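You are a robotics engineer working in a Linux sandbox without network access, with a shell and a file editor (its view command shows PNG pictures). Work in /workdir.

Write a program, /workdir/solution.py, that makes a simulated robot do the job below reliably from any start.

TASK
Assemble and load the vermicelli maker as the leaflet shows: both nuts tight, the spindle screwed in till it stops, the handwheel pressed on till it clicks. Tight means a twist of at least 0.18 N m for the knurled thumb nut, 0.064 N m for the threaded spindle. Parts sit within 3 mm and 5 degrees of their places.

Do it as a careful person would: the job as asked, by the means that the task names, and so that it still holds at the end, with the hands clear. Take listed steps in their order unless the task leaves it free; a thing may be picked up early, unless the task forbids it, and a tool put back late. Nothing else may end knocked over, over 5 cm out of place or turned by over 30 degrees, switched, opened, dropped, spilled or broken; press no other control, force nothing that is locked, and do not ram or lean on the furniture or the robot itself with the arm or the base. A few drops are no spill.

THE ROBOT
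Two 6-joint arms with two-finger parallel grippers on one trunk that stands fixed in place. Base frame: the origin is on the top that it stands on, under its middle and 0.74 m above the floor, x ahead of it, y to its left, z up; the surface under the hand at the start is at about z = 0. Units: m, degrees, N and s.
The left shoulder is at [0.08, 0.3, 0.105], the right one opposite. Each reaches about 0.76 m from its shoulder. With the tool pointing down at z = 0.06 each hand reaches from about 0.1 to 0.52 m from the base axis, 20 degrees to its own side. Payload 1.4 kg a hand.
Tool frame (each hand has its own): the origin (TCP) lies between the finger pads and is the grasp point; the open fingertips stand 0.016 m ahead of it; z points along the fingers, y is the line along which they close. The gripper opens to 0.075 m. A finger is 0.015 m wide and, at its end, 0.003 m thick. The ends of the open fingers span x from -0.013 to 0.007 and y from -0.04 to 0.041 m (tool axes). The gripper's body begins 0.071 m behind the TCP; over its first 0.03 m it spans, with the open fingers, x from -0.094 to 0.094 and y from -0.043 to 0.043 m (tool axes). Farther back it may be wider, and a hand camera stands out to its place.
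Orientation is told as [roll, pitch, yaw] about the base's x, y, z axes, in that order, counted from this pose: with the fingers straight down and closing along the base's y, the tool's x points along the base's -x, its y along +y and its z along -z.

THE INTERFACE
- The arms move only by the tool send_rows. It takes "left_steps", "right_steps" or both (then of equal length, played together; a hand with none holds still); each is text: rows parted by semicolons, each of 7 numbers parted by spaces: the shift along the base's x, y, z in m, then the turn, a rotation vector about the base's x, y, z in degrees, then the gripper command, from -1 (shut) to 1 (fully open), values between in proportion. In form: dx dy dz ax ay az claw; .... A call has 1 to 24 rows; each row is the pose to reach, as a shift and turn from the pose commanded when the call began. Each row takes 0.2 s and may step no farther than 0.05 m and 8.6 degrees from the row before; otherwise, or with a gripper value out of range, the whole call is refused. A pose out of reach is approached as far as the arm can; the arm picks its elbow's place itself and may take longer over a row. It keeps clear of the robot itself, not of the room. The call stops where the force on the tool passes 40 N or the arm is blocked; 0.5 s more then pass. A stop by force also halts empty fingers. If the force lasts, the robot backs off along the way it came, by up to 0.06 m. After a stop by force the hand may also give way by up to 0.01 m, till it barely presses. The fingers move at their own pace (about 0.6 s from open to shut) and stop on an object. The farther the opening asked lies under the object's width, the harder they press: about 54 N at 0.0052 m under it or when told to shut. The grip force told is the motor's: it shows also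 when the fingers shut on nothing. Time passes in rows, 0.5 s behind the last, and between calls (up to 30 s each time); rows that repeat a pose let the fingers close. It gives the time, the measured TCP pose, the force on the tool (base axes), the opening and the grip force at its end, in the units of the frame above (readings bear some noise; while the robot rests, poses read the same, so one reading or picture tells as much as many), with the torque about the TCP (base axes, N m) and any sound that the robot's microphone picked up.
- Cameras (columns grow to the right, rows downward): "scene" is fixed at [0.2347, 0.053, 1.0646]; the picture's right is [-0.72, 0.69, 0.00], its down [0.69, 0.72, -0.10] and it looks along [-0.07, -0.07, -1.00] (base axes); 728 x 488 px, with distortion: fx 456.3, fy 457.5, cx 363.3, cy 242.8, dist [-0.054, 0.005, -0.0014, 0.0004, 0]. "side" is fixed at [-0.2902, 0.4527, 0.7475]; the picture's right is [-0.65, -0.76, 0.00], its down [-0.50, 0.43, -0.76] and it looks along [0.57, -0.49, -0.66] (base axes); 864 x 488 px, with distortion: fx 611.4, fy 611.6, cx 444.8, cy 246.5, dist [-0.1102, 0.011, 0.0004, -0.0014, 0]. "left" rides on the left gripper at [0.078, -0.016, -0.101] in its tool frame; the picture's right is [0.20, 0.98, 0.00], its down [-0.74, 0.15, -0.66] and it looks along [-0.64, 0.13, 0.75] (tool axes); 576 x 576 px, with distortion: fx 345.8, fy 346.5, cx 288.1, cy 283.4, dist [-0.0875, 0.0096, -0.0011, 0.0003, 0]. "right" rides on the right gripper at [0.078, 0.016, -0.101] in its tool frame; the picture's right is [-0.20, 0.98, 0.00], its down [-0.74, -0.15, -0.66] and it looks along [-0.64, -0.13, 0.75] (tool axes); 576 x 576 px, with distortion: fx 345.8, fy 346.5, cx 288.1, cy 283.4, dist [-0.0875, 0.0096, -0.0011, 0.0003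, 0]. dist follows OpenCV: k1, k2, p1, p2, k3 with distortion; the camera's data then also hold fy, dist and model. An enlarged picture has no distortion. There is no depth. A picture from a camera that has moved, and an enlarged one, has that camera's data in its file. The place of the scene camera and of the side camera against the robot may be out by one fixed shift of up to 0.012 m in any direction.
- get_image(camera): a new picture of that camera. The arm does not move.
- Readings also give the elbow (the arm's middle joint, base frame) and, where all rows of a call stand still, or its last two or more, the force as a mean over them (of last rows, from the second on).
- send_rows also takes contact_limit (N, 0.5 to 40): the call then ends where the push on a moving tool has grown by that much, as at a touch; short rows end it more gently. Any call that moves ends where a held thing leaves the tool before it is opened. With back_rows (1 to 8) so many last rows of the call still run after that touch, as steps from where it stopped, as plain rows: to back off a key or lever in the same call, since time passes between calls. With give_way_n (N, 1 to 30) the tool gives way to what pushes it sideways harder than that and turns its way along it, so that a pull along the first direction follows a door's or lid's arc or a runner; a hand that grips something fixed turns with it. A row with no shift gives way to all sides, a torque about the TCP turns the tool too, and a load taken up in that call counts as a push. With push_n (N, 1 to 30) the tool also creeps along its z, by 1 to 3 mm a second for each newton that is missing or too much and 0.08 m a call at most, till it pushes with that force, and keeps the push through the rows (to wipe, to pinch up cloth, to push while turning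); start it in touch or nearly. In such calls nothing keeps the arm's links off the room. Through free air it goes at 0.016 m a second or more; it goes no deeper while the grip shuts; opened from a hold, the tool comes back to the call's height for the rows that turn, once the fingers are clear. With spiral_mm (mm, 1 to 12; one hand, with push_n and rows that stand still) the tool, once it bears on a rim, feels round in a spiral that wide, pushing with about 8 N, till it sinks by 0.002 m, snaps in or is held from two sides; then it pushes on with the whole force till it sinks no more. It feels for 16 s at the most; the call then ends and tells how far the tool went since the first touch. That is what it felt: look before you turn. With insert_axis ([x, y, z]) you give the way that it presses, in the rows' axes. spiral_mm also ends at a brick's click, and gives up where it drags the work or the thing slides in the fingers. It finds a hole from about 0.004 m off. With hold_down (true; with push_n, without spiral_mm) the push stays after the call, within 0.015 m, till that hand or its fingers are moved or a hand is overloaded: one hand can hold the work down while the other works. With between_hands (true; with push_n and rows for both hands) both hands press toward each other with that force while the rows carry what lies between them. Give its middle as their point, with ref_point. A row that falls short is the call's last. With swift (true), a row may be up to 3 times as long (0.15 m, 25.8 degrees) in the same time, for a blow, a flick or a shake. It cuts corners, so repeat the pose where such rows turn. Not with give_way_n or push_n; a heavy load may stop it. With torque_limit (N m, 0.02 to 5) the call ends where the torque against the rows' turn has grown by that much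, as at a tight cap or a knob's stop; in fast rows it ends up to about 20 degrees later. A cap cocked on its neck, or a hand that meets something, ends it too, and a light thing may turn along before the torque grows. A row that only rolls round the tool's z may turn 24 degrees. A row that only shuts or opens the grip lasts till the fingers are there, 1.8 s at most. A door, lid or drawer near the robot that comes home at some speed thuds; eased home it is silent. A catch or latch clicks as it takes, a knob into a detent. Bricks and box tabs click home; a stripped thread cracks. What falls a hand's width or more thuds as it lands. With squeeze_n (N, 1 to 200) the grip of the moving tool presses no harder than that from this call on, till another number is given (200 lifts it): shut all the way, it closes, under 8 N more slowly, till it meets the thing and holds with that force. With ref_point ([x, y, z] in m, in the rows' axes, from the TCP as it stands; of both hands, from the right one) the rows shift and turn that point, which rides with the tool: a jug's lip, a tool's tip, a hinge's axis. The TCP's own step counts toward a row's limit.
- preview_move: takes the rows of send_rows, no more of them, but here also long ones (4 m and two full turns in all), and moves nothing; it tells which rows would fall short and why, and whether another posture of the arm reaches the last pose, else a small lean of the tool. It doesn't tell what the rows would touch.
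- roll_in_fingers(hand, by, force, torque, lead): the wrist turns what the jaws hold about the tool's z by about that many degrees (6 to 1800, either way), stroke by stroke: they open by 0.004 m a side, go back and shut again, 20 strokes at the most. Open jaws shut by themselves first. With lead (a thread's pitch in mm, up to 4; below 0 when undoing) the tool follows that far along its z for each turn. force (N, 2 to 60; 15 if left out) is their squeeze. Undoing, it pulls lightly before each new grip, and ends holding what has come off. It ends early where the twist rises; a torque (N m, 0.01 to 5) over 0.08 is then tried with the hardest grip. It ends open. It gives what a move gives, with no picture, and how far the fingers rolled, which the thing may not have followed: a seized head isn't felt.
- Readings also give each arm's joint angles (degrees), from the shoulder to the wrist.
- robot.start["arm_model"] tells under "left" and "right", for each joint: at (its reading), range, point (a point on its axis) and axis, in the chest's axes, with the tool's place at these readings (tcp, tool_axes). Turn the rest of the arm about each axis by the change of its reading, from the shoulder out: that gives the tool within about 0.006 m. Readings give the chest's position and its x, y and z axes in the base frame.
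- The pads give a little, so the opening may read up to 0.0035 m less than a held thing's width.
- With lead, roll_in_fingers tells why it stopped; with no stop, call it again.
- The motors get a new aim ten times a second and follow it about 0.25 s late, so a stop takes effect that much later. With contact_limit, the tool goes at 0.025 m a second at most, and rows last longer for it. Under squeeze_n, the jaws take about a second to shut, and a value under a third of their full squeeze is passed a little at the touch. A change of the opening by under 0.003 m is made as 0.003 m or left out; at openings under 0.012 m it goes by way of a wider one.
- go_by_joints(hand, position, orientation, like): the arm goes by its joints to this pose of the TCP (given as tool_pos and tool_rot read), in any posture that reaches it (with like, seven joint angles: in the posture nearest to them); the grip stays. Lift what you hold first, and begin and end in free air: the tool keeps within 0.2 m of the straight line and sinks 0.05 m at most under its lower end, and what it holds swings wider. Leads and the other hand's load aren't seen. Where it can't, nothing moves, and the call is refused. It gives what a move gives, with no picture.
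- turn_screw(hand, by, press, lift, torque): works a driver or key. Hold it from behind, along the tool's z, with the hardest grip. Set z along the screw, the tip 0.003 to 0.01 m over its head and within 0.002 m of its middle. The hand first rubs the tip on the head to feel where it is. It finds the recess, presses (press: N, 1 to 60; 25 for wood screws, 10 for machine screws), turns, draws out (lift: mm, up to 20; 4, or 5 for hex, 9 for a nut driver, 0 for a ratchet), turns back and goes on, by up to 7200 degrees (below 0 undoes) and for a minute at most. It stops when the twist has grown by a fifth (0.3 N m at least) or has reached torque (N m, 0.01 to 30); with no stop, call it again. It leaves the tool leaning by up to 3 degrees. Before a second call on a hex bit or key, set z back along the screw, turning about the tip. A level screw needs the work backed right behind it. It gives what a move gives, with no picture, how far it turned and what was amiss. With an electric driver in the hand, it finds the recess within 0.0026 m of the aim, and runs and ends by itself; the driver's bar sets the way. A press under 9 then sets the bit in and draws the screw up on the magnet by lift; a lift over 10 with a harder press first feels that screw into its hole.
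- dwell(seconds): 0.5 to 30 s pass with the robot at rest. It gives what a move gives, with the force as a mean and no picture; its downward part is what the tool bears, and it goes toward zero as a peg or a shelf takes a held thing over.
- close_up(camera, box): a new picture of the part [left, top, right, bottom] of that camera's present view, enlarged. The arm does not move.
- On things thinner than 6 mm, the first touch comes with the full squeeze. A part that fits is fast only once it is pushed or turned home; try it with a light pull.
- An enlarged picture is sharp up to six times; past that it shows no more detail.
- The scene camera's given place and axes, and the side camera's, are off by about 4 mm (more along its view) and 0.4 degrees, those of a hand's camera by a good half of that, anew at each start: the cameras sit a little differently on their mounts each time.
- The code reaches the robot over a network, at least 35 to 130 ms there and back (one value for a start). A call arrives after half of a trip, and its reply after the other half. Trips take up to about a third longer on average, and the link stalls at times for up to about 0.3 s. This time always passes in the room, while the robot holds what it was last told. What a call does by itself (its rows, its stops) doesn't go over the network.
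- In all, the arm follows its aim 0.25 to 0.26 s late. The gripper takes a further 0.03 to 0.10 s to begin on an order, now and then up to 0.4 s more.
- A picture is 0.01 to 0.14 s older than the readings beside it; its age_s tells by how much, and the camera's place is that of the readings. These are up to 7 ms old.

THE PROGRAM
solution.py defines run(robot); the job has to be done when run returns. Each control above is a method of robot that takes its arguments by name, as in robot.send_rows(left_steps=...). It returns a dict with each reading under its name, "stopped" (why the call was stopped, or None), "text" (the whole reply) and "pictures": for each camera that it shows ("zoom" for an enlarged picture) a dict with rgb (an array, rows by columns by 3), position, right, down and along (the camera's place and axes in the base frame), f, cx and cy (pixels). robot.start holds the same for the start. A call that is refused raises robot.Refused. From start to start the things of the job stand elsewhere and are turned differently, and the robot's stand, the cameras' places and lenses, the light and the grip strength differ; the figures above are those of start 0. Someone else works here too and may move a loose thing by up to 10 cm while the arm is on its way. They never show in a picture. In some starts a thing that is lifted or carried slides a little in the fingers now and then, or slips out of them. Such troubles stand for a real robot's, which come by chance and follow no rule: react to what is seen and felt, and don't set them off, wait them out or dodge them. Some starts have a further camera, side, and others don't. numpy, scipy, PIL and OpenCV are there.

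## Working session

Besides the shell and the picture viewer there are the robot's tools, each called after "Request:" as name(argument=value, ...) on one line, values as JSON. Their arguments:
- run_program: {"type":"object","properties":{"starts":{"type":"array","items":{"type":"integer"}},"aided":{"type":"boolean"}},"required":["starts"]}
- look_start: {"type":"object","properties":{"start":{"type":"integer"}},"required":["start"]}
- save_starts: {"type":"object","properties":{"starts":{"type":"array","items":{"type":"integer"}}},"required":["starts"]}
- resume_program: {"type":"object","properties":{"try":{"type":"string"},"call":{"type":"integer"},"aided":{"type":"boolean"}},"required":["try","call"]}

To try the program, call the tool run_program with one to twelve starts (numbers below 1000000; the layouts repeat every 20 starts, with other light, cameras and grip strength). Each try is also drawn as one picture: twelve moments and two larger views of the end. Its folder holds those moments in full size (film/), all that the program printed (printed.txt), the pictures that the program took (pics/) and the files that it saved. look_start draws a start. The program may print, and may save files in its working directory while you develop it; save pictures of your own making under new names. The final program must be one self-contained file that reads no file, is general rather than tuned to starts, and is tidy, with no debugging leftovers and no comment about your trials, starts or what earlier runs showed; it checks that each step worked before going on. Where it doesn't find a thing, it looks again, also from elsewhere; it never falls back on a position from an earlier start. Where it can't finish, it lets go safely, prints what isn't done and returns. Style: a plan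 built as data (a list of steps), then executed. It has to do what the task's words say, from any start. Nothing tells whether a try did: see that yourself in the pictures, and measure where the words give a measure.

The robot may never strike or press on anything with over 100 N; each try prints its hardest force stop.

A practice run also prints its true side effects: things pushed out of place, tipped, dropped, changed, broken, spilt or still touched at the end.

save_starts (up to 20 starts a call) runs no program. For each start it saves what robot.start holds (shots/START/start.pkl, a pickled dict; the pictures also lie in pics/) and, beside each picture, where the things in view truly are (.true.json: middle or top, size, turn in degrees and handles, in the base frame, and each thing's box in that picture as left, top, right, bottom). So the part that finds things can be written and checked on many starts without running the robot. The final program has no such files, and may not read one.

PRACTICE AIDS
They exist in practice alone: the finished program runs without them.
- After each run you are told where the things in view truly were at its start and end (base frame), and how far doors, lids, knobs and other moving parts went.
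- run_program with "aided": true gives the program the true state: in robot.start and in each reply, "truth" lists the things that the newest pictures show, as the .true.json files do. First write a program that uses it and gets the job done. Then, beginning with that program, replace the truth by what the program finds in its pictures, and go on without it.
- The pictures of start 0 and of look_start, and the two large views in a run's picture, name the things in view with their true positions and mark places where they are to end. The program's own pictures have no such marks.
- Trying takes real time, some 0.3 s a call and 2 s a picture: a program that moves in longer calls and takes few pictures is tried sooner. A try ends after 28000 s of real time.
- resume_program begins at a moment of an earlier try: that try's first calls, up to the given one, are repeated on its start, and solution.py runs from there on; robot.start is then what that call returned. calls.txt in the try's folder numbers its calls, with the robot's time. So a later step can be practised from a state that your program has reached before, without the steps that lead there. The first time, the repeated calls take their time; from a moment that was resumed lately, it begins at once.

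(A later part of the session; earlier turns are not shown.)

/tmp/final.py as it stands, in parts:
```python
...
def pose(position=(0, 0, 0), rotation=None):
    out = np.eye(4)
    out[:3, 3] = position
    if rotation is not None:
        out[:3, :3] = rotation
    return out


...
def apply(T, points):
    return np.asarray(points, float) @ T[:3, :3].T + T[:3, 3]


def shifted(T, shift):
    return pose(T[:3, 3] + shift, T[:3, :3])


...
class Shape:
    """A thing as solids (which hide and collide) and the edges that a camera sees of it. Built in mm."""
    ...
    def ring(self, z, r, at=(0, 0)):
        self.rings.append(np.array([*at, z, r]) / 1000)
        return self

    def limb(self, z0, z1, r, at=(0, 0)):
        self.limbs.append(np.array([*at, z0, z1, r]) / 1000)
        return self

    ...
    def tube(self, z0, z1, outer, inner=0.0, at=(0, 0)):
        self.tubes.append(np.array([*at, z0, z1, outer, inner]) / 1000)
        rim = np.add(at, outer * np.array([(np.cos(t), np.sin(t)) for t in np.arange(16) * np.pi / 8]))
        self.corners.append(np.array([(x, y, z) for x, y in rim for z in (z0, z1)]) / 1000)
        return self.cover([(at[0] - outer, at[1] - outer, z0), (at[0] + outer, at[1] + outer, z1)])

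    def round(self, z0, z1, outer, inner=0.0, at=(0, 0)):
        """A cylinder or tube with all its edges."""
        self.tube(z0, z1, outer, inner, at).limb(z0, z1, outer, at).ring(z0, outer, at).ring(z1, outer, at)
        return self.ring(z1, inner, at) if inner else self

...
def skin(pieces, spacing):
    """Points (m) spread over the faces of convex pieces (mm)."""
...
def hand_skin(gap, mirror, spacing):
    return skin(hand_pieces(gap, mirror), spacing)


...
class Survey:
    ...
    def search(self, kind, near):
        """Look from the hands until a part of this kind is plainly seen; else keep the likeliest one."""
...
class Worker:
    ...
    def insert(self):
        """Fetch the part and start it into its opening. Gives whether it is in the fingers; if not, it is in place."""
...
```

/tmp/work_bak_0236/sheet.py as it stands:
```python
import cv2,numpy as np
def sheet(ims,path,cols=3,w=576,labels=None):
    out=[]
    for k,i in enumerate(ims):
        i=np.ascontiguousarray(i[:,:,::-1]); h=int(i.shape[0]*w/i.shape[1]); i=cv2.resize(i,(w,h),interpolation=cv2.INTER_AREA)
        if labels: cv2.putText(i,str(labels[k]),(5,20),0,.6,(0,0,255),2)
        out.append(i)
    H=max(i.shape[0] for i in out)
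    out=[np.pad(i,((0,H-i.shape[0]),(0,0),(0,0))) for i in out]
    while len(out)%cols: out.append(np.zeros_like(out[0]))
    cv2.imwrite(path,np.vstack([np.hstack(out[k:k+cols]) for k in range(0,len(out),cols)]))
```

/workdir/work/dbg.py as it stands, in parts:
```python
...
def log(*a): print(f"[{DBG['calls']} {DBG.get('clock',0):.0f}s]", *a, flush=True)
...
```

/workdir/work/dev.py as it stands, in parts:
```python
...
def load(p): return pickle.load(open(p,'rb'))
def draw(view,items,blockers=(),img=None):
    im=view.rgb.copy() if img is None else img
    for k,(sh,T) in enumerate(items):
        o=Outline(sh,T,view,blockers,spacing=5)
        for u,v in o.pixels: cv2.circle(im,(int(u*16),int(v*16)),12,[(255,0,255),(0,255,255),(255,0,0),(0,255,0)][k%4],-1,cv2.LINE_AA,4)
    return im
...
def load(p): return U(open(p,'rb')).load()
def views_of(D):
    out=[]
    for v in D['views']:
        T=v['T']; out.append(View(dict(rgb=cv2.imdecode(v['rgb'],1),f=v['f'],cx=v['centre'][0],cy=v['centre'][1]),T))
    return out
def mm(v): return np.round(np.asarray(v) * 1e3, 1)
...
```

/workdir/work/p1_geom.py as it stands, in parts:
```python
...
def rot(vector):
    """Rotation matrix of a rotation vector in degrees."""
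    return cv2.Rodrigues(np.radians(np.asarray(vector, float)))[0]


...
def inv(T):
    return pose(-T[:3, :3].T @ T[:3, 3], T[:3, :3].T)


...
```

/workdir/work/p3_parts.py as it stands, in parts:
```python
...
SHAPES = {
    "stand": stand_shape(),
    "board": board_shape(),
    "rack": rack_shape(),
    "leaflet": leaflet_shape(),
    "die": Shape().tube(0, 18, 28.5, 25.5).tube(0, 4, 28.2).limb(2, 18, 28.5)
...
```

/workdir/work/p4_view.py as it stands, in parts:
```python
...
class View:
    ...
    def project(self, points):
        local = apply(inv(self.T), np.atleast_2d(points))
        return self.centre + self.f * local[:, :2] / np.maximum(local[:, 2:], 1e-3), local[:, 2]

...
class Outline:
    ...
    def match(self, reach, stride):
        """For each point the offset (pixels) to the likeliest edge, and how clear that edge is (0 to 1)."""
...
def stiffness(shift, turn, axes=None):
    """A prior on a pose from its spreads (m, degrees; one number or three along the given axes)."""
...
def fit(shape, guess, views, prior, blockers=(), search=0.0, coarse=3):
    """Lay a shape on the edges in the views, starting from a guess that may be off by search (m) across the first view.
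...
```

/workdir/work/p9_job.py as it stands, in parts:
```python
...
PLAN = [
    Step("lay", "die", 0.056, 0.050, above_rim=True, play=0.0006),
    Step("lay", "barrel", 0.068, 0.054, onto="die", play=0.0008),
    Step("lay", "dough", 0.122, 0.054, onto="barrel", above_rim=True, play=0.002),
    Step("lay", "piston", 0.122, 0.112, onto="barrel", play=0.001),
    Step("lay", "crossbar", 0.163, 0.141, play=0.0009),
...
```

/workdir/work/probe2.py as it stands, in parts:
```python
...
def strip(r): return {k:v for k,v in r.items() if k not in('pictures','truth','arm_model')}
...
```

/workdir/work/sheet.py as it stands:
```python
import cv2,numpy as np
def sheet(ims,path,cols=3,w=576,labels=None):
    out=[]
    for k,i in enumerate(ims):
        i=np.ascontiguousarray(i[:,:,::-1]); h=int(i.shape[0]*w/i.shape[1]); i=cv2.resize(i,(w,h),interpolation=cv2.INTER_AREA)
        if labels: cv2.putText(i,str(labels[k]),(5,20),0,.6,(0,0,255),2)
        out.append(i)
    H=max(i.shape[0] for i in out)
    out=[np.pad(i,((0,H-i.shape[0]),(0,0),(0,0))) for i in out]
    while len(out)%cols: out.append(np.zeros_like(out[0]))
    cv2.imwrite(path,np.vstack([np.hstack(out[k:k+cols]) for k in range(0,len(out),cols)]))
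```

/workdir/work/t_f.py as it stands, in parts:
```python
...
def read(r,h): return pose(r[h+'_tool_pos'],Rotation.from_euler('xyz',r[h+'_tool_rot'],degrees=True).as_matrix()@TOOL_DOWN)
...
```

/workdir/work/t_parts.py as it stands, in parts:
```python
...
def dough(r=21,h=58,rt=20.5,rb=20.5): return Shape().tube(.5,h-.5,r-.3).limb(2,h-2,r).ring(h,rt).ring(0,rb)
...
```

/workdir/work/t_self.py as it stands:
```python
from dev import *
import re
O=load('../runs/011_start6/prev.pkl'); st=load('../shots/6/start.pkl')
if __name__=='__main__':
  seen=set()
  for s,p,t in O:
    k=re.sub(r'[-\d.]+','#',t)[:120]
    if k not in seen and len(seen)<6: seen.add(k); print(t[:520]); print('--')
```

View /workdir/work/a.png

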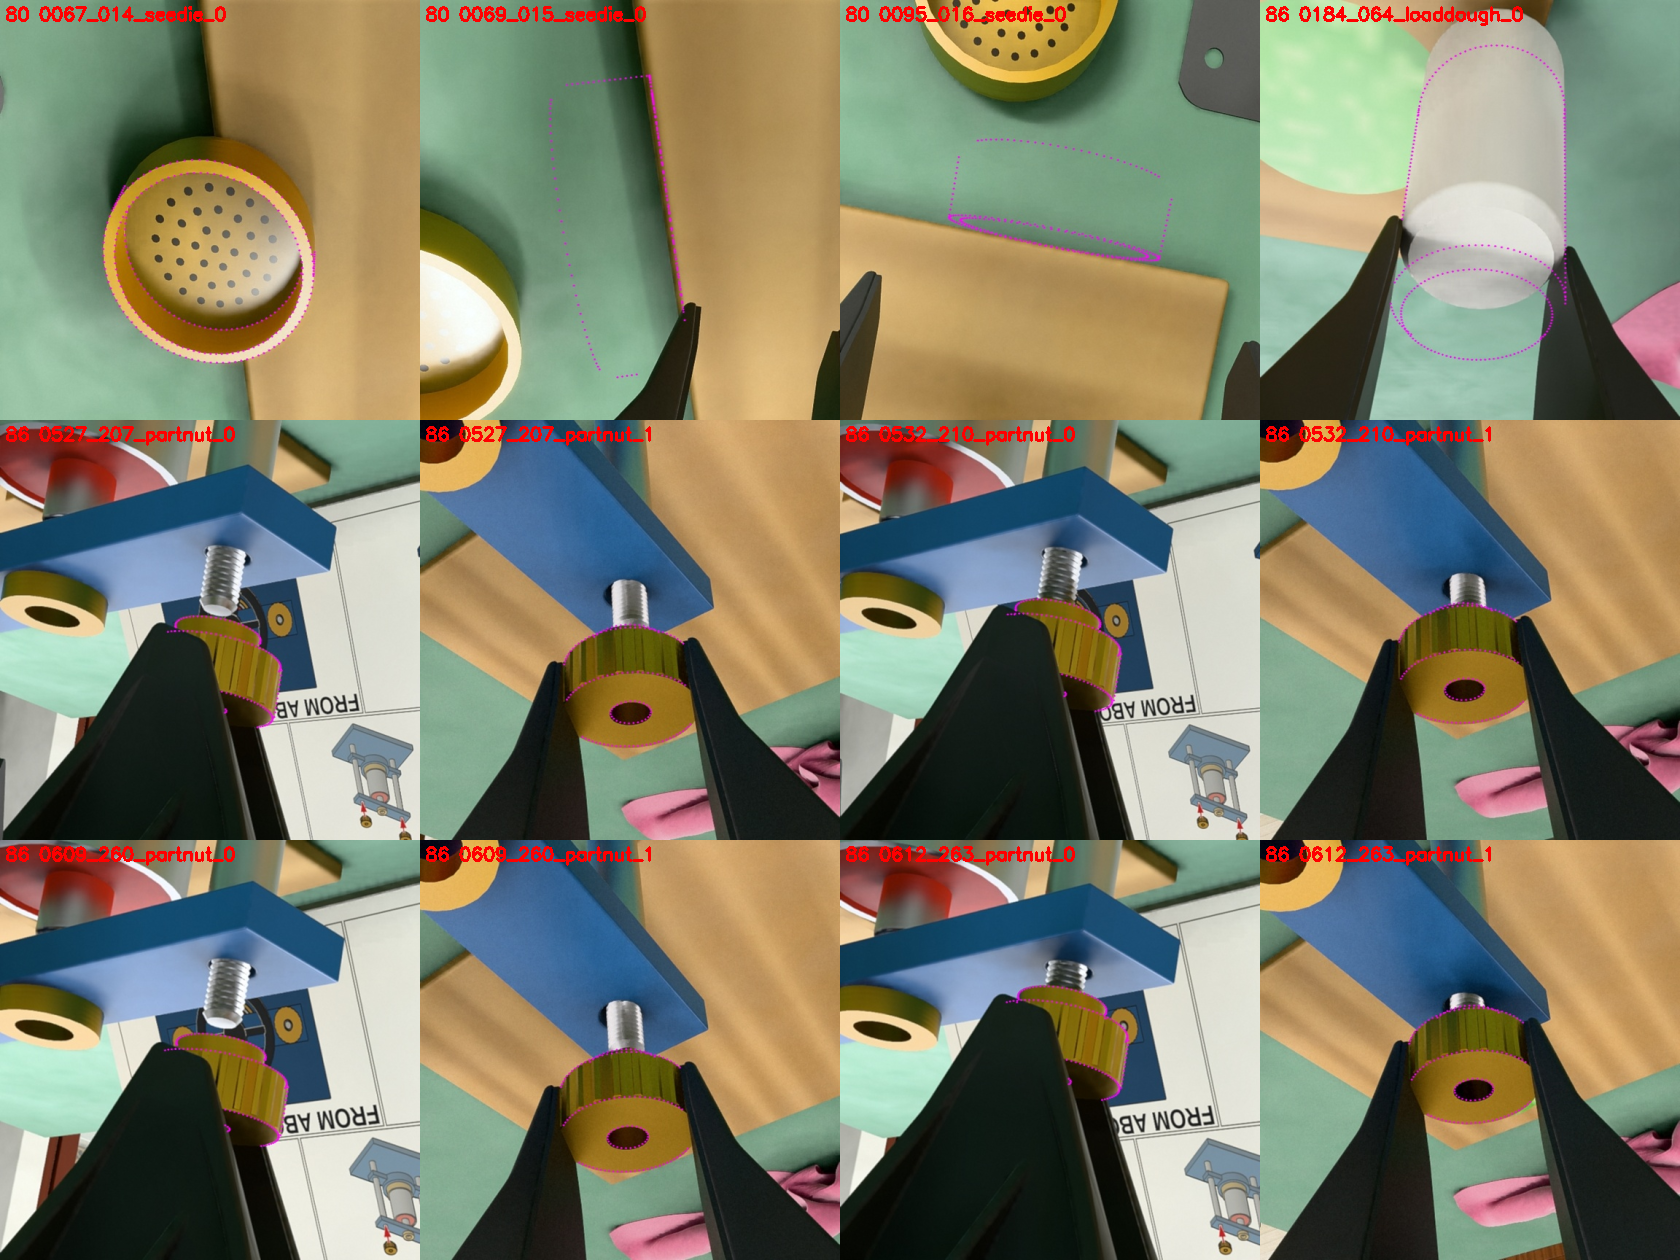

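```bash
cd /workdir/runs; python3 - <<'E'
import re,glob,numpy as np
print('big load changes')
for f in sorted(glob.glob('02[56]_*/log.txt')):
    for l in open(f):
        m=re.search(r'load (\w+) ([\d.]+) (\d+) \[([^]]*)\] gap ([\d.]+)',l)
        if m:
            v=np.array(m[4].split(),float)
            if float(m[2])<.55 or np.linalg.norm(v[:3])>4 or np.linalg.norm(v[3:])>6: print(f[:11],l.strip())
print('dough gaps')
for f in sorted(glob.glob('02[56]_*/log.txt')):
    t=open(f).read(); s=t[t.find('STEP lay dough'):t.find('STEP lay piston')]
    print(f[:11],re.findall(r'  gap ([\d.]+ [\d.]+)',s),re.findall(r'load dough.* gap ([\d.]+)',s))
print('felt per step')
for f in sorted(glob.glob('02[56]_*/log.txt')):
    t=open(f).read().split('STEP ')[1:]
    print(f[:11],[(s.split('\n')[0][4:],s.count('  felt')) for s in t if s.count('  felt')], 'seated nut', [re.findall(r'at \[([^]]*)\]',s)[-1] for s in t if s.startswith('lay') and 'nut' in s.split('\n')[0] and 'at [' in s])
E
```

```text
big load changes
025_start61 [181 310s]   load dough 0.68 266 [ 3.   4.3  5.1 -0.8  5.5 -5.2] gap 36.5
025_start62 [106 133s]   load die 0.59 214 [-2.1 -0.6  5.5 -1.2  1.4  0.2] gap 2.9
025_start62 [234 413s]   load dough 0.6 266 [-0.2  1.6  5.9  1.5  4.7 -2.4] gap 37.4
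025_start63 [229 379s]   load dough 0.52 273 [ 3.  -0.3  0.9  2.4 -0.3  2.8] gap 36.0
025_start64 [124 196s]   load barrel 0.62 299 [ 3.5 -0.1  2.2  0.8  2.5 -0.2] gap 49.0
025_start69 [256 451s]   load piston 0.68 231 [ 3.9 -0.3  6.5  1.2  0.8 -0.3] gap 14.6
025_start69 [341 616s]   load nut 0.0 0 [ 2.7  0.6 -4.2  0.   0.   0. ] gap 25.9
025_start69 [342 616s]   load nut 0.0 0 [ 2.7  0.6 -4.2  0.   0.   0. ] gap 25.9
025_start69 [472 921s]   load nut 0.83 51 [ 0.3  0.4  5.5 -0.7 -0.5 -0. ] gap 25.7
025_start70 [146 243s]   load barrel 0.63 284 [ 1.1 -0.3  4.8  0.6  1.2 -0.2] gap 49.0
025_start70 [419 811s]   load crossbar 0.68 184 [ 5.2 -0.7 13.1  0.3 -0.7  0.4] gap 24.1
025_start70 [626 1274s]   load nut 0.42 265 [ 2.9  0.1 -0.2 -0.   2.5  0.1] gap 25.2
025_start75 [192 330s]   load dough 0.59 278 [ 4.5  0.1  2.3 -0.9 -0.2  0.3] gap 34.0
026_start81 [137 262s]   load barrel 0.9 265 [ 5.8  0.3 -1.8 -0.3  5.3  0.1] gap 48.8
026_start81 [190 394s]   load dough 0.23 236 [-3.8 -0.6  4.7 -0.3  0.3  1.2] gap 34.3
026_start81 [191 394s]   load dough 0.23 237 [-3.9 -0.6  4.8 -0.4  0.3  1.3] gap 34.3
026_start84 [77 125s]   load die 0.62 222 [-2.  -0.5  6.4 -0.7  1.1  0.1] gap 2.7
026_start84 [81 142s]   load die 0.82 185 [ 2.8  0.7 -2.9  2.4 -0.9 -0.4] gap 2.7
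026_start86 [184 364s]   load dough 0.3 252 [ 3.2 -0.1  0.4  0.6  0.4  0.6] gap 33.7
026_start86 [185 364s]   load dough 0.3 252 [ 3.3 -0.1  0.5  0.6  0.5  0.6] gap 33.7
026_start88 [257 482s]   load piston 0.63 214 [ 0.6  0.1  4.2  0.6  0.5 -0.1] gap 15.6
026_start91 [122 204s]   load barrel 0.78 280 [ 3.3  0.2  3.3 -0.2  0.6  0. ] gap 49.0
026_start92 [126 248s]   load barrel 0.61 294 [ 1.5  0.2  5.9  0.2 -0.  -0.1] gap 49.4
026_start93 [272 542s]   load crossbar 0.83 186 [ 3.5  0.   4.  -0.5 -0.1  0.3] gap 27.6
026_start95 [270 553s]   load crossbar 0.85 183 [ 1.1  0.1  3.9 -0.6  0.1 -0.1] gap 27.7
026_start97 [393 808s]   load nut 0.83 175 [-0.3 -0.   4.7  0.3  0.8 -0.2] gap 26.6
026_start97 [487 1061s]   load spindle 0.69 135 [-1.2  0.4  3.8 -0.4 -2.4  0.2] gap 24.8
dough gaps
025_start61 ['36.5 4.8'] ['36.5', '36.5']
025_start62 ['37.4 3.1'] ['37.4', '37.4', '37.4']
025_start63 ['36.0 5.1'] ['36.0', '36.0']
025_start64 ['36.1 4.1'] ['36.1', '36.1']
025_start65 ['35.3 4.5'] ['35.3', '35.3']
025_start67 ['35.9 3.8'] ['35.9', '35.9']
025_start69 ['36.5 4.9'] ['36.5', '36.5']
025_start70 ['36.0 4.7'] ['36.0', '36.0']
025_start75 ['34.0 7.8'] ['34.0', '34.0', '34.0', '34.0', '34.0', '34.0', '34.0', '34.0', '34.0']
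025_start76 ['36.5 4.2'] ['36.5', '36.5']
026_start80 ['36.4 5.2'] ['36.4', '36.4']
026_start81 ['35.9 3.3'] ['35.8', '34.3', '34.3']
026_start84 ['36.2 3.2'] ['36.2', '36.2']
026_start86 ['37.4 2.5', '34.7 5.0'] ['33.7', '33.7', '34.7', '34.7']
026_start88 ['36.8 3.9'] ['36.8', '36.8']
026_start91 ['36.7 4.2'] ['36.7', '36.7']
026_start92 ['35.1 5.3'] ['35.1', '35.1']
026_start93 ['36.0 4.9'] ['36.0', '36.0']
026_start94 ['34.6 6.7'] ['34.6', '34.6']
026_start95 ['36.0 4.9'] ['36.0', '36.0']
026_start97 ['34.4 5.6'] ['34.4', '34.4']
026_start98 ['34.6 5.3'] ['34.6', '34.6']
felt per step
025_start61 [('dough', 1)] seated nut []
025_start62 [('die', 1), ('dough', 1)] seated nut [' 0.1  0.1 -4.3', ' 0.1  0.2 -4.2']
025_start63 [('barrel', 1), ('crossbar', 1), ('right nut', 1)] seated nut ['-0.4  0.5 -4.3', '-0.6 -0.1 -4.3']
025_start64 [('dough', 1), ('right nut', 6), ('left nut', 32)] seated nut ['-0.4  1.  -4.2', '-0.8 -0.   5.5']
025_start65 [('die', 1), ('barrel', 3), ('piston', 1), ('right nut', 1)] seated nut ['-1.  -2.2 -4.1', '-1.1 -1.1 -4.4']
025_start67 [('barrel', 1), ('piston', 1)] seated nut ['-0.9 -0.8 -4.4', '-1.5 -0.6 -4.3']
025_start69 [('barrel', 1), ('s handwheel', 1)] seated nut ['-0.4 -0.8 -4.2', '-0.5 -0.1 -4.3']
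025_start70 [('barrel', 1)] seated nut ['-0.2 -0.5 -4.3', '-0.2 -0.  -4.3']
025_start75 [] seated nut []
025_start76 [('die', 1), ('barrel', 1), ('left nut', 2)] seated nut [' 0.  -0.5 -4.4', ' 1.3  0.7 -4.2']
026_start80 [('barrel', 1), ('left nut', 1), ('spindle', 1), ('s handwheel', 1)] seated nut [' 0.1  0.2 -4.3', '-0.   0.6 -4.4']
026_start81 [] seated nut []
026_start84 [('s handwheel', 2)] seated nut [' 0.   0.1 -4.4', ' 0.2  0.6 -4.2']
026_start86 [('barrel', 1), ('right nut', 1), ('left nut', 4)] seated nut ['-0.4  0.2 -4.3', '-1.8  0.6 -4.3']
026_start88 [('left nut', 1)] seated nut ['-0.7  0.4 -4.2', ' 1.1  0.7 -3.9']
026_start91 [('barrel', 1)] seated nut ['-0.6 -0.7 -4.4', '-1.  -0.5 -4.3']
026_start92 [('spindle', 1)] seated nut [' 0.  -0.6 -4.5', ' 1.2 -0.9 -4.4']
026_start93 [('die', 1), ('barrel', 1)] seated nut ['-0.4 -0.6 -4.6', '-1.  -0.4 -4.2']
026_start94 [('right nut', 1)] seated nut ['-0.1 -0.8 -4.6', ' 0.3 -0.1 -4.2']
026_start95 [('dough', 1)] seated nut ['-0.  -0.1 -4.3', ' 0.3  0.4 -4.1']
026_start97 [('dough', 1), ('s handwheel', 1)] seated nut ['-0.2 -0.9 -4.5', '-0.3 -0.2 -4.1']
026_start98 [('barrel', 2), ('left nut', 1), ('s handwheel', 2)] seated nut ['-0.2 -0.3 -4.2', ' 0.5 -0.2 -4.1']
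```

```bash
cd /workdir/runs/026_start88; ls | head -30; sed -n 86,99p calls.txt | cut -c1-260; ls pics | sed -n 1,3p; ls pics | grep -E "^0(8[6-9]|9[0-6])"
```

```text
before_0.pkl
before_1.pkl
before_10.pkl
before_11.pkl
before_2.pkl
before_3.pkl
before_4.pkl
before_5.pkl
before_6.pkl
before_7.pkl
before_8.pkl
before_9.pkl
calls.txt
film
film.png
fits
log.txt
pics
printed.txt
solution.py
86 143.3 s close_up
87 149.8 s send_rows
88 155.4 s send_rows
89 159.7 s send_rows
90 159.8 s close_up
91 161.2 s send_rows
92 161.2 s close_up
93 163.0 s send_rows
94 163.1 s close_up
95 164.8 s send_rows
96 164.9 s close_up
97 168.1 s send_rows
98 169.3 s send_rows
99 175.0 s send_rows
000_left.json
000_left.png
000_right.json
086_zoom.json
086_zoom.png
088_zoom.json
088_zoom.png
089_zoom.json
089_zoom.png
090_zoom.json
090_zoom.png
091_zoom.json
091_zoom.png
095_zoom.json
095_zoom.png
```

```bash
cd /workdir/work; cat t_slack.py; cat t_self2.py | head -30
```

```text
from dev import *
import dev,re
def cases(s):
    log=open(f'/workdir/runs/025_start{s}/log.txt').read().split('\n')
    steps=[(int(re.match(r'\[(\d+)',l)[1]),l.split('STEP ')[1]) for l in log if 'STEP' in l]
    seen=set()
    for f in sorted(glob.glob(f'/workdir/runs/025_start{s}/fits/*part*.pkl')):
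        n=int(f.split('/')[-1][:4])
        if n in seen: continue
        seen.add(n)
        k=max(i for i,(c,_) in enumerate(steps) if c<n)
        yield n,PLAN[k],(k+1<len(steps) and steps[k+1][0]==n),f
if __name__=='__main__':
  for s in sys.argv[2:]:
    for n,step,last,f in cases(s):
        if not (step.action=='screw' or last): continue
        try: D=load(f)
        except Exception as e: continue
        V=views_of(D); out=[]
        for slack in eval(sys.argv[1]):
            dev.SLACK=slack
            F=fit_in_depth(D['shape'],D['T'],V,stiffness(.003,4.),D['blockers'],V[1].eye,(-.004,0,.004))
            out.append(f"{F.score:.2f} {F.each} at {mm(F.T[:3,3]-[0,step.side,step.place])} t{tilt(F.T):.1f} slips {[mm(v.T[:3,:3].T@d).tolist() for v,d in zip(V,F.slips)] if slack!=1e-6 else ''}")
        print(s,n,step.action,step.part,' | '.join(out),flush=True)
from t_self import *
import re
rows=[]
for s,p,t in O:
    ch=Chain(st,s); m=re.search(r'short: row (\d+)',t); first=int(m.group(1)) if m else 9
    if m and 'body' not in t: print(t[:150]); continue
    for k,q in enumerate(p[:first],1):
        T,J,A=ch.links(q); P=apply(T,hand_skin(75,1 if s=='right' else -1,10))
        def seg(a,b,P):
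            u=np.clip((P-a)@(b-a)/((b-a)@(b-a)),0,1); return np.linalg.norm(P-a-u[:,None]*(b-a),axis=1).min()
        rows.append((k==first,seg(ch.base*[1,1,0],ch.base*[1,1,0]+[0,0,.105],P),seg(J[1],J[2],P),seg(J[2],J[3],P),seg(np.zeros(3),np.array([0,0,.15]),P),q[2],q[3],q[5]))
R=np.array(rows,float); bad=R[R[:,0]==1]; ok=R[R[:,0]==0]
print(len(bad),len(ok)); print((bad[np.argsort(np.minimum(bad[:,1],bad[:,2]))][:,1:]*[1e3,1e3,1e3,1e3,1,1,1]).round(0)[-22:])
for j in (1,2,3,4): print(j,np.sort(ok[:,j])[:8].round(3))
```

```bash
cd /workdir/work; cat > t_arms.py <<'E'
from dev import *
for n in (90,92,94,96):
    D=load(glob.glob(f'/workdir/runs/026_start88/fits/{n:04d}*load*.pkl')[0]); B=D['blockers']
    L,R=B[0:4],B[4:8]
    names=['hand','upper','fore','wrist']
    def pts(k,side,shape,T):
        if k==0: return apply(T,hand_skin(75,side,5))
        return apply(T,skin([1000*c for c in shape.corners],6))
    print(n,'L',mm(L[0][1][:3,3]),L[0][1][:3,2].round(2),'R',mm(R[0][1][:3,3]),R[0][1][:3,2].round(2))
    out=[]
    for i,(s,T) in enumerate(L):
        for j,(s2,T2) in enumerate(R):
            P,Q=pts(i,-1,s,T),pts(j,1,s2,T2)
            from scipy.spatial import cKDTree
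            d,k=cKDTree(Q).query(P); m=d.argmin()
            if d[m]<.08: out.append((round(d[m]*1e3),names[i],mm(apply(inv(T),P[m])),names[j],mm(apply(inv(T2),Q[k[m]]))))
    for o in sorted(out,key=lambda o:o[0]): print('   ',*o)
E
python3 t_arms.py; python3 - <<'E'
import sys; sys.path.insert(0,'/workdir/work')
from dev import *
fs=sorted(glob.glob('/workdir/runs/026_start88/pics/09[0-5]_*.png'))[:2]+sorted(glob.glob('/workdir/runs/026_start88/film/*.png'))[:3]
print(fs)
E
```

```text
90 L [317.6  63.1  93.2] [-0.    0.01 -1.  ] R [234.  -56.5 141.4] [ 0.32  0.26 -0.91]
    26 fore [-21.1 -30.8 252.7] wrist [-14.5 -35.1 113.9]
    26 wrist [-23.9 -28.8   4.5] wrist [-14.5 -35.1 113.9]
    45 wrist [-14.5 -35.1 113.9] hand [-94.  -54.2 -51. ]
    51 hand [ -44.  -31. -200.] wrist [ -8.7 -36.3 113.9]
    53 hand [ 11.  -62.5 -64. ] hand [-44.   44.4 -25. ]
    75 fore [ -8.8 -36.3 223.3] hand [ -92.   16. -106.]
92 L [317.6  63.1  93.2] [-0.    0.01 -1.  ] R [233.9 -56.4 141.5] [ 0.32  0.26 -0.91]
    26 fore [-21.1 -30.8 252.7] wrist [-14.5 -35.1 113.9]
    26 wrist [-23.9 -28.8   4.5] wrist [-14.5 -35.1 113.9]
    45 wrist [-14.5 -35.1 113.9] hand [-94.  -54.2 -51. ]
    51 hand [ -44.  -31. -200.] wrist [ -8.7 -36.3 113.9]
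    53 hand [ 11.  -62.5 -64. ] hand [-44.   44.4 -25. ]
    75 fore [ -8.8 -36.3 223.3] hand [ -92.   16. -106.]
94 L [317.2  63.2  93.1] [-0.    0.01 -1.  ] R [234.  -56.3 141.6] [ 0.32  0.26 -0.91]
    25 wrist [-23.9 -28.8   4.5] wrist [-14.5 -35.1 113.9]
    26 fore [-21.1 -30.8 252.7] wrist [-14.5 -35.1 113.9]
    45 wrist [-14.5 -35.1 113.9] hand [-94.  -54.2 -51. ]
    51 hand [ -44.  -31. -200.] wrist [ -8.7 -36.3 113.9]
    53 hand [ 11.  -62.5 -64. ] hand [-44.   44.4 -25. ]
    75 fore [ -8.8 -36.3 223.3] hand [ -92.   16. -106.]
96 L [317.3  63.1  93.3] [-0.    0.01 -1.  ] R [234.  -56.2 141.7] [ 0.32  0.26 -0.91]
    25 wrist [-23.9 -28.8   4.5] wrist [-14.5 -35.1 113.9]
    26 fore [-21.1 -30.8 252.7] wrist [-14.5 -35.1 113.9]
    45 wrist [-14.5 -35.1 113.9] hand [-94.  -54.2 -51. ]
    51 hand [ -44.  -31. -200.] wrist [ -8.7 -36.3 113.9]
    52 hand [ 11.  -62.5 -64. ] hand [-44.   44.4 -25. ]
    75 fore [ -8.8 -36.3 223.3] hand [ -92.   16. -106.]
['/workdir/runs/026_start88/pics/090_zoom.png', '/workdir/runs/026_start88/pics/091_zoom.png', '/workdir/runs/026_start88/film/00_0s.png', '/workdir/runs/026_start88/film/01_51s.png', '/workdir/runs/026_start88/film/02_101s.png']
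```

```bash
cd /workdir/work; cat > t_stud.py <<'E'
from dev import *
import dev,re
def cases(run):
    log=open(f'/workdir/runs/{run}/log.txt').read().split('\n')
    steps=[(int(re.match(r'\[(\d+)',l)[1]),l.split('STEP ')[1]) for l in log if 'STEP' in l]
    seen=set()
    for f in sorted(glob.glob(f'/workdir/runs/{run}/fits/*part*.pkl')):
        n=int(f.split('/')[-1][:4])
        if n in seen: continue
        seen.add(n)
        k=max(i for i,(c,_) in enumerate(steps) if c<n)
        yield n,PLAN[k],(k+1<len(steps) and steps[k+1][0]==n),f
STUD=Shape().limb(151.5,162,3.8).ring(163,3).tube(141,162,3.8)
if __name__=='__main__':
  ims=[]
  for run in sys.argv[1:]:
    rows={}
    for n,step,last,f in cases(run):
        if step.kind!='nut' or step.action!='lay': continue
        D=load(f); V=views_of(D); T0=pose([0,step.side,0]); off=D['T'][:3,3]-[0,step.side,step.mouth]
        if last: rows.setdefault(step.part,[]).append(f'SEATED {mm(off[:2])}'); continue
        if off[2]<.003 or len(rows.get(step.part,[]))>3: continue
        B=[b for b in D['blockers'][1:]]+[(SHAPES['nut'],D['T'])]
        F=max((fit(STUD,shifted(T0,d),V,stiffness((.0015,.0015,.0005),.02),B,coarse=2) for d in [(0,0,0)]+[.0012*rot([0,0,y])[:,0] for y in range(0,360,60)]),key=lambda f:f.score)
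        rows.setdefault(step.part,[]).append(f'{F.score:.2f}/{F.count} {mm(F.T[:3,3]-T0[:3,3])}')
        if len(rows[step.part])==2:
            for v in V:
                u=v.project([0,step.side,.158])[0][0].astype(int); im=draw(v,[(STUD,F.T)],B); im=np.pad(im,((90,90),(90,90),(0,0))); ims.append(im[u[1]:u[1]+180,u[0]:u[0]+180])
    for k,v in rows.items(): print(run[-2:],k[0],' | '.join(v),flush=True)
  sheet(ims[:24],'a.png',6,280)
E
python3 t_stud.py 026_start86 026_start88 026_start92 026_start91 026_start93 026_start80 026_start98 025_start65 025_start67 025_start76
```

```text
86 r 0.78/47 [-0.2  0.1 -0. ] | 0.77/27 [-0.1  0.2 -0. ] | 0.74/24 [-0.1 -0.1 -0. ] | 0.73/30 [-0.7  1.5  0.1] | SEATED [-0.4  0.2]
86 l 0.80/44 [-1.5  0.7 -0. ] | 0.75/31 [-1.9  0.5  0. ] | 0.77/31 [-1.6  0.2 -0. ] | 0.79/30 [-1.7  0.2 -0. ] | SEATED [-1.8  0.6]
88 r 0.78/47 [ 0.1 -0.  -0. ] | 0.67/25 [ 0.1 -0.  -0. ] | 0.71/37 [-0.1  0.1  0. ] | SEATED [-0.7  0.4]
88 l 0.81/47 [1.1 0.4 0.1] | 0.75/42 [ 1.1  0.2 -0. ] | 0.77/32 [ 1.1  0.3 -0. ] | 0.74/43 [ 1.1  0.3 -0. ] | SEATED [1.1 0.7]
92 r 0.78/47 [ 0.1 -0.3 -0. ] | 0.76/30 [ 0.1 -0.4  0. ] | SEATED [ 0.  -0.6]
92 l 0.91/22 [1.3 0.6 0.1] | 0.93/17 [1.3 0.6 0.1] | 0.91/20 [1.4 0.6 0.1] | SEATED [ 1.2 -0.9]
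91 r 0.81/47 [-0.3 -0.6 -0. ] | 0.80/29 [-0.3 -0.7  0. ] | SEATED [-0.6 -0.7]
91 l 0.80/46 [-0.8 -0.7  0. ] | 0.76/26 [-0.7 -0.8 -0. ] | SEATED [-1.  -0.5]
93 r 0.85/47 [-0.3 -0.5 -0. ] | 0.81/24 [-0.2 -0.7 -0. ] | 0.78/33 [-0.3 -0.7 -0. ] | SEATED [-0.4 -0.6]
93 l 0.83/44 [-0.6 -0.5  0. ] | 0.80/21 [-0.8 -0.6 -0. ] | 0.87/36 [-0.8 -0.6  0. ] | SEATED [-1.  -0.4]
80 r 0.85/42 [0.1 0.1 0. ] | 0.90/28 [ 0.1 -0.1 -0. ] | 0.86/22 [ 0.1 -0.1 -0. ] | SEATED [0.1 0.2]
80 l 0.78/44 [ 0.   0.2 -0. ] | 0.70/24 [-0.1  0.8  0. ] | SEATED [-0.   0.6]
98 r 0.82/47 [ 0.3 -0.4  0. ] | 0.81/31 [ 0.2 -0.3  0.1] | 0.77/43 [ 0.1 -0.2  0.1] | SEATED [-0.2 -0.3]
98 l 0.83/44 [ 0.7 -0.6  0. ] | 0.77/28 [-0.6  0.9  0.1] | 0.77/31 [-0.6  0.8  0.1] | 0.72/26 [-0.7  0.9  0.1] | SEATED [ 0.5 -0.2]
65 r 0.82/42 [-0.5 -1.6 -0. ] | 0.71/16 [-0.3 -0.9  0.1] | SEATED [-1.  -2.2]
65 l 0.79/44 [-1.1 -1.  -0. ] | 0.72/22 [-1.1 -1.3 -0. ] | 0.78/41 [-1.2 -1.  -0. ] | SEATED [-1.1 -1.1]
67 r 0.86/42 [-1.  -0.7 -0. ] | 0.85/23 [-0.9 -0.9 -0. ] | 0.87/28 [-0.8 -0.9 -0. ] | SEATED [-0.9 -0.8]
67 l 0.86/44 [-1.3 -0.4 -0. ] | 0.86/36 [-1.3 -0.3 -0. ] | SEATED [-1.5 -0.6]
76 r 0.80/42 [ 0.1 -0.4 -0. ] | 0.79/27 [ 0.1 -0.4 -0. ] | SEATED [ 0.  -0.5]
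76 l 0.87/42 [ 1.3 -0.   0. ] | 0.86/36 [ 1.3 -0.1  0. ] | 0.78/30 [1.1 0.5 0. ] | 0.68/29 [1.2 0.4 0.1] | SEATED [1.3 0.7]
```

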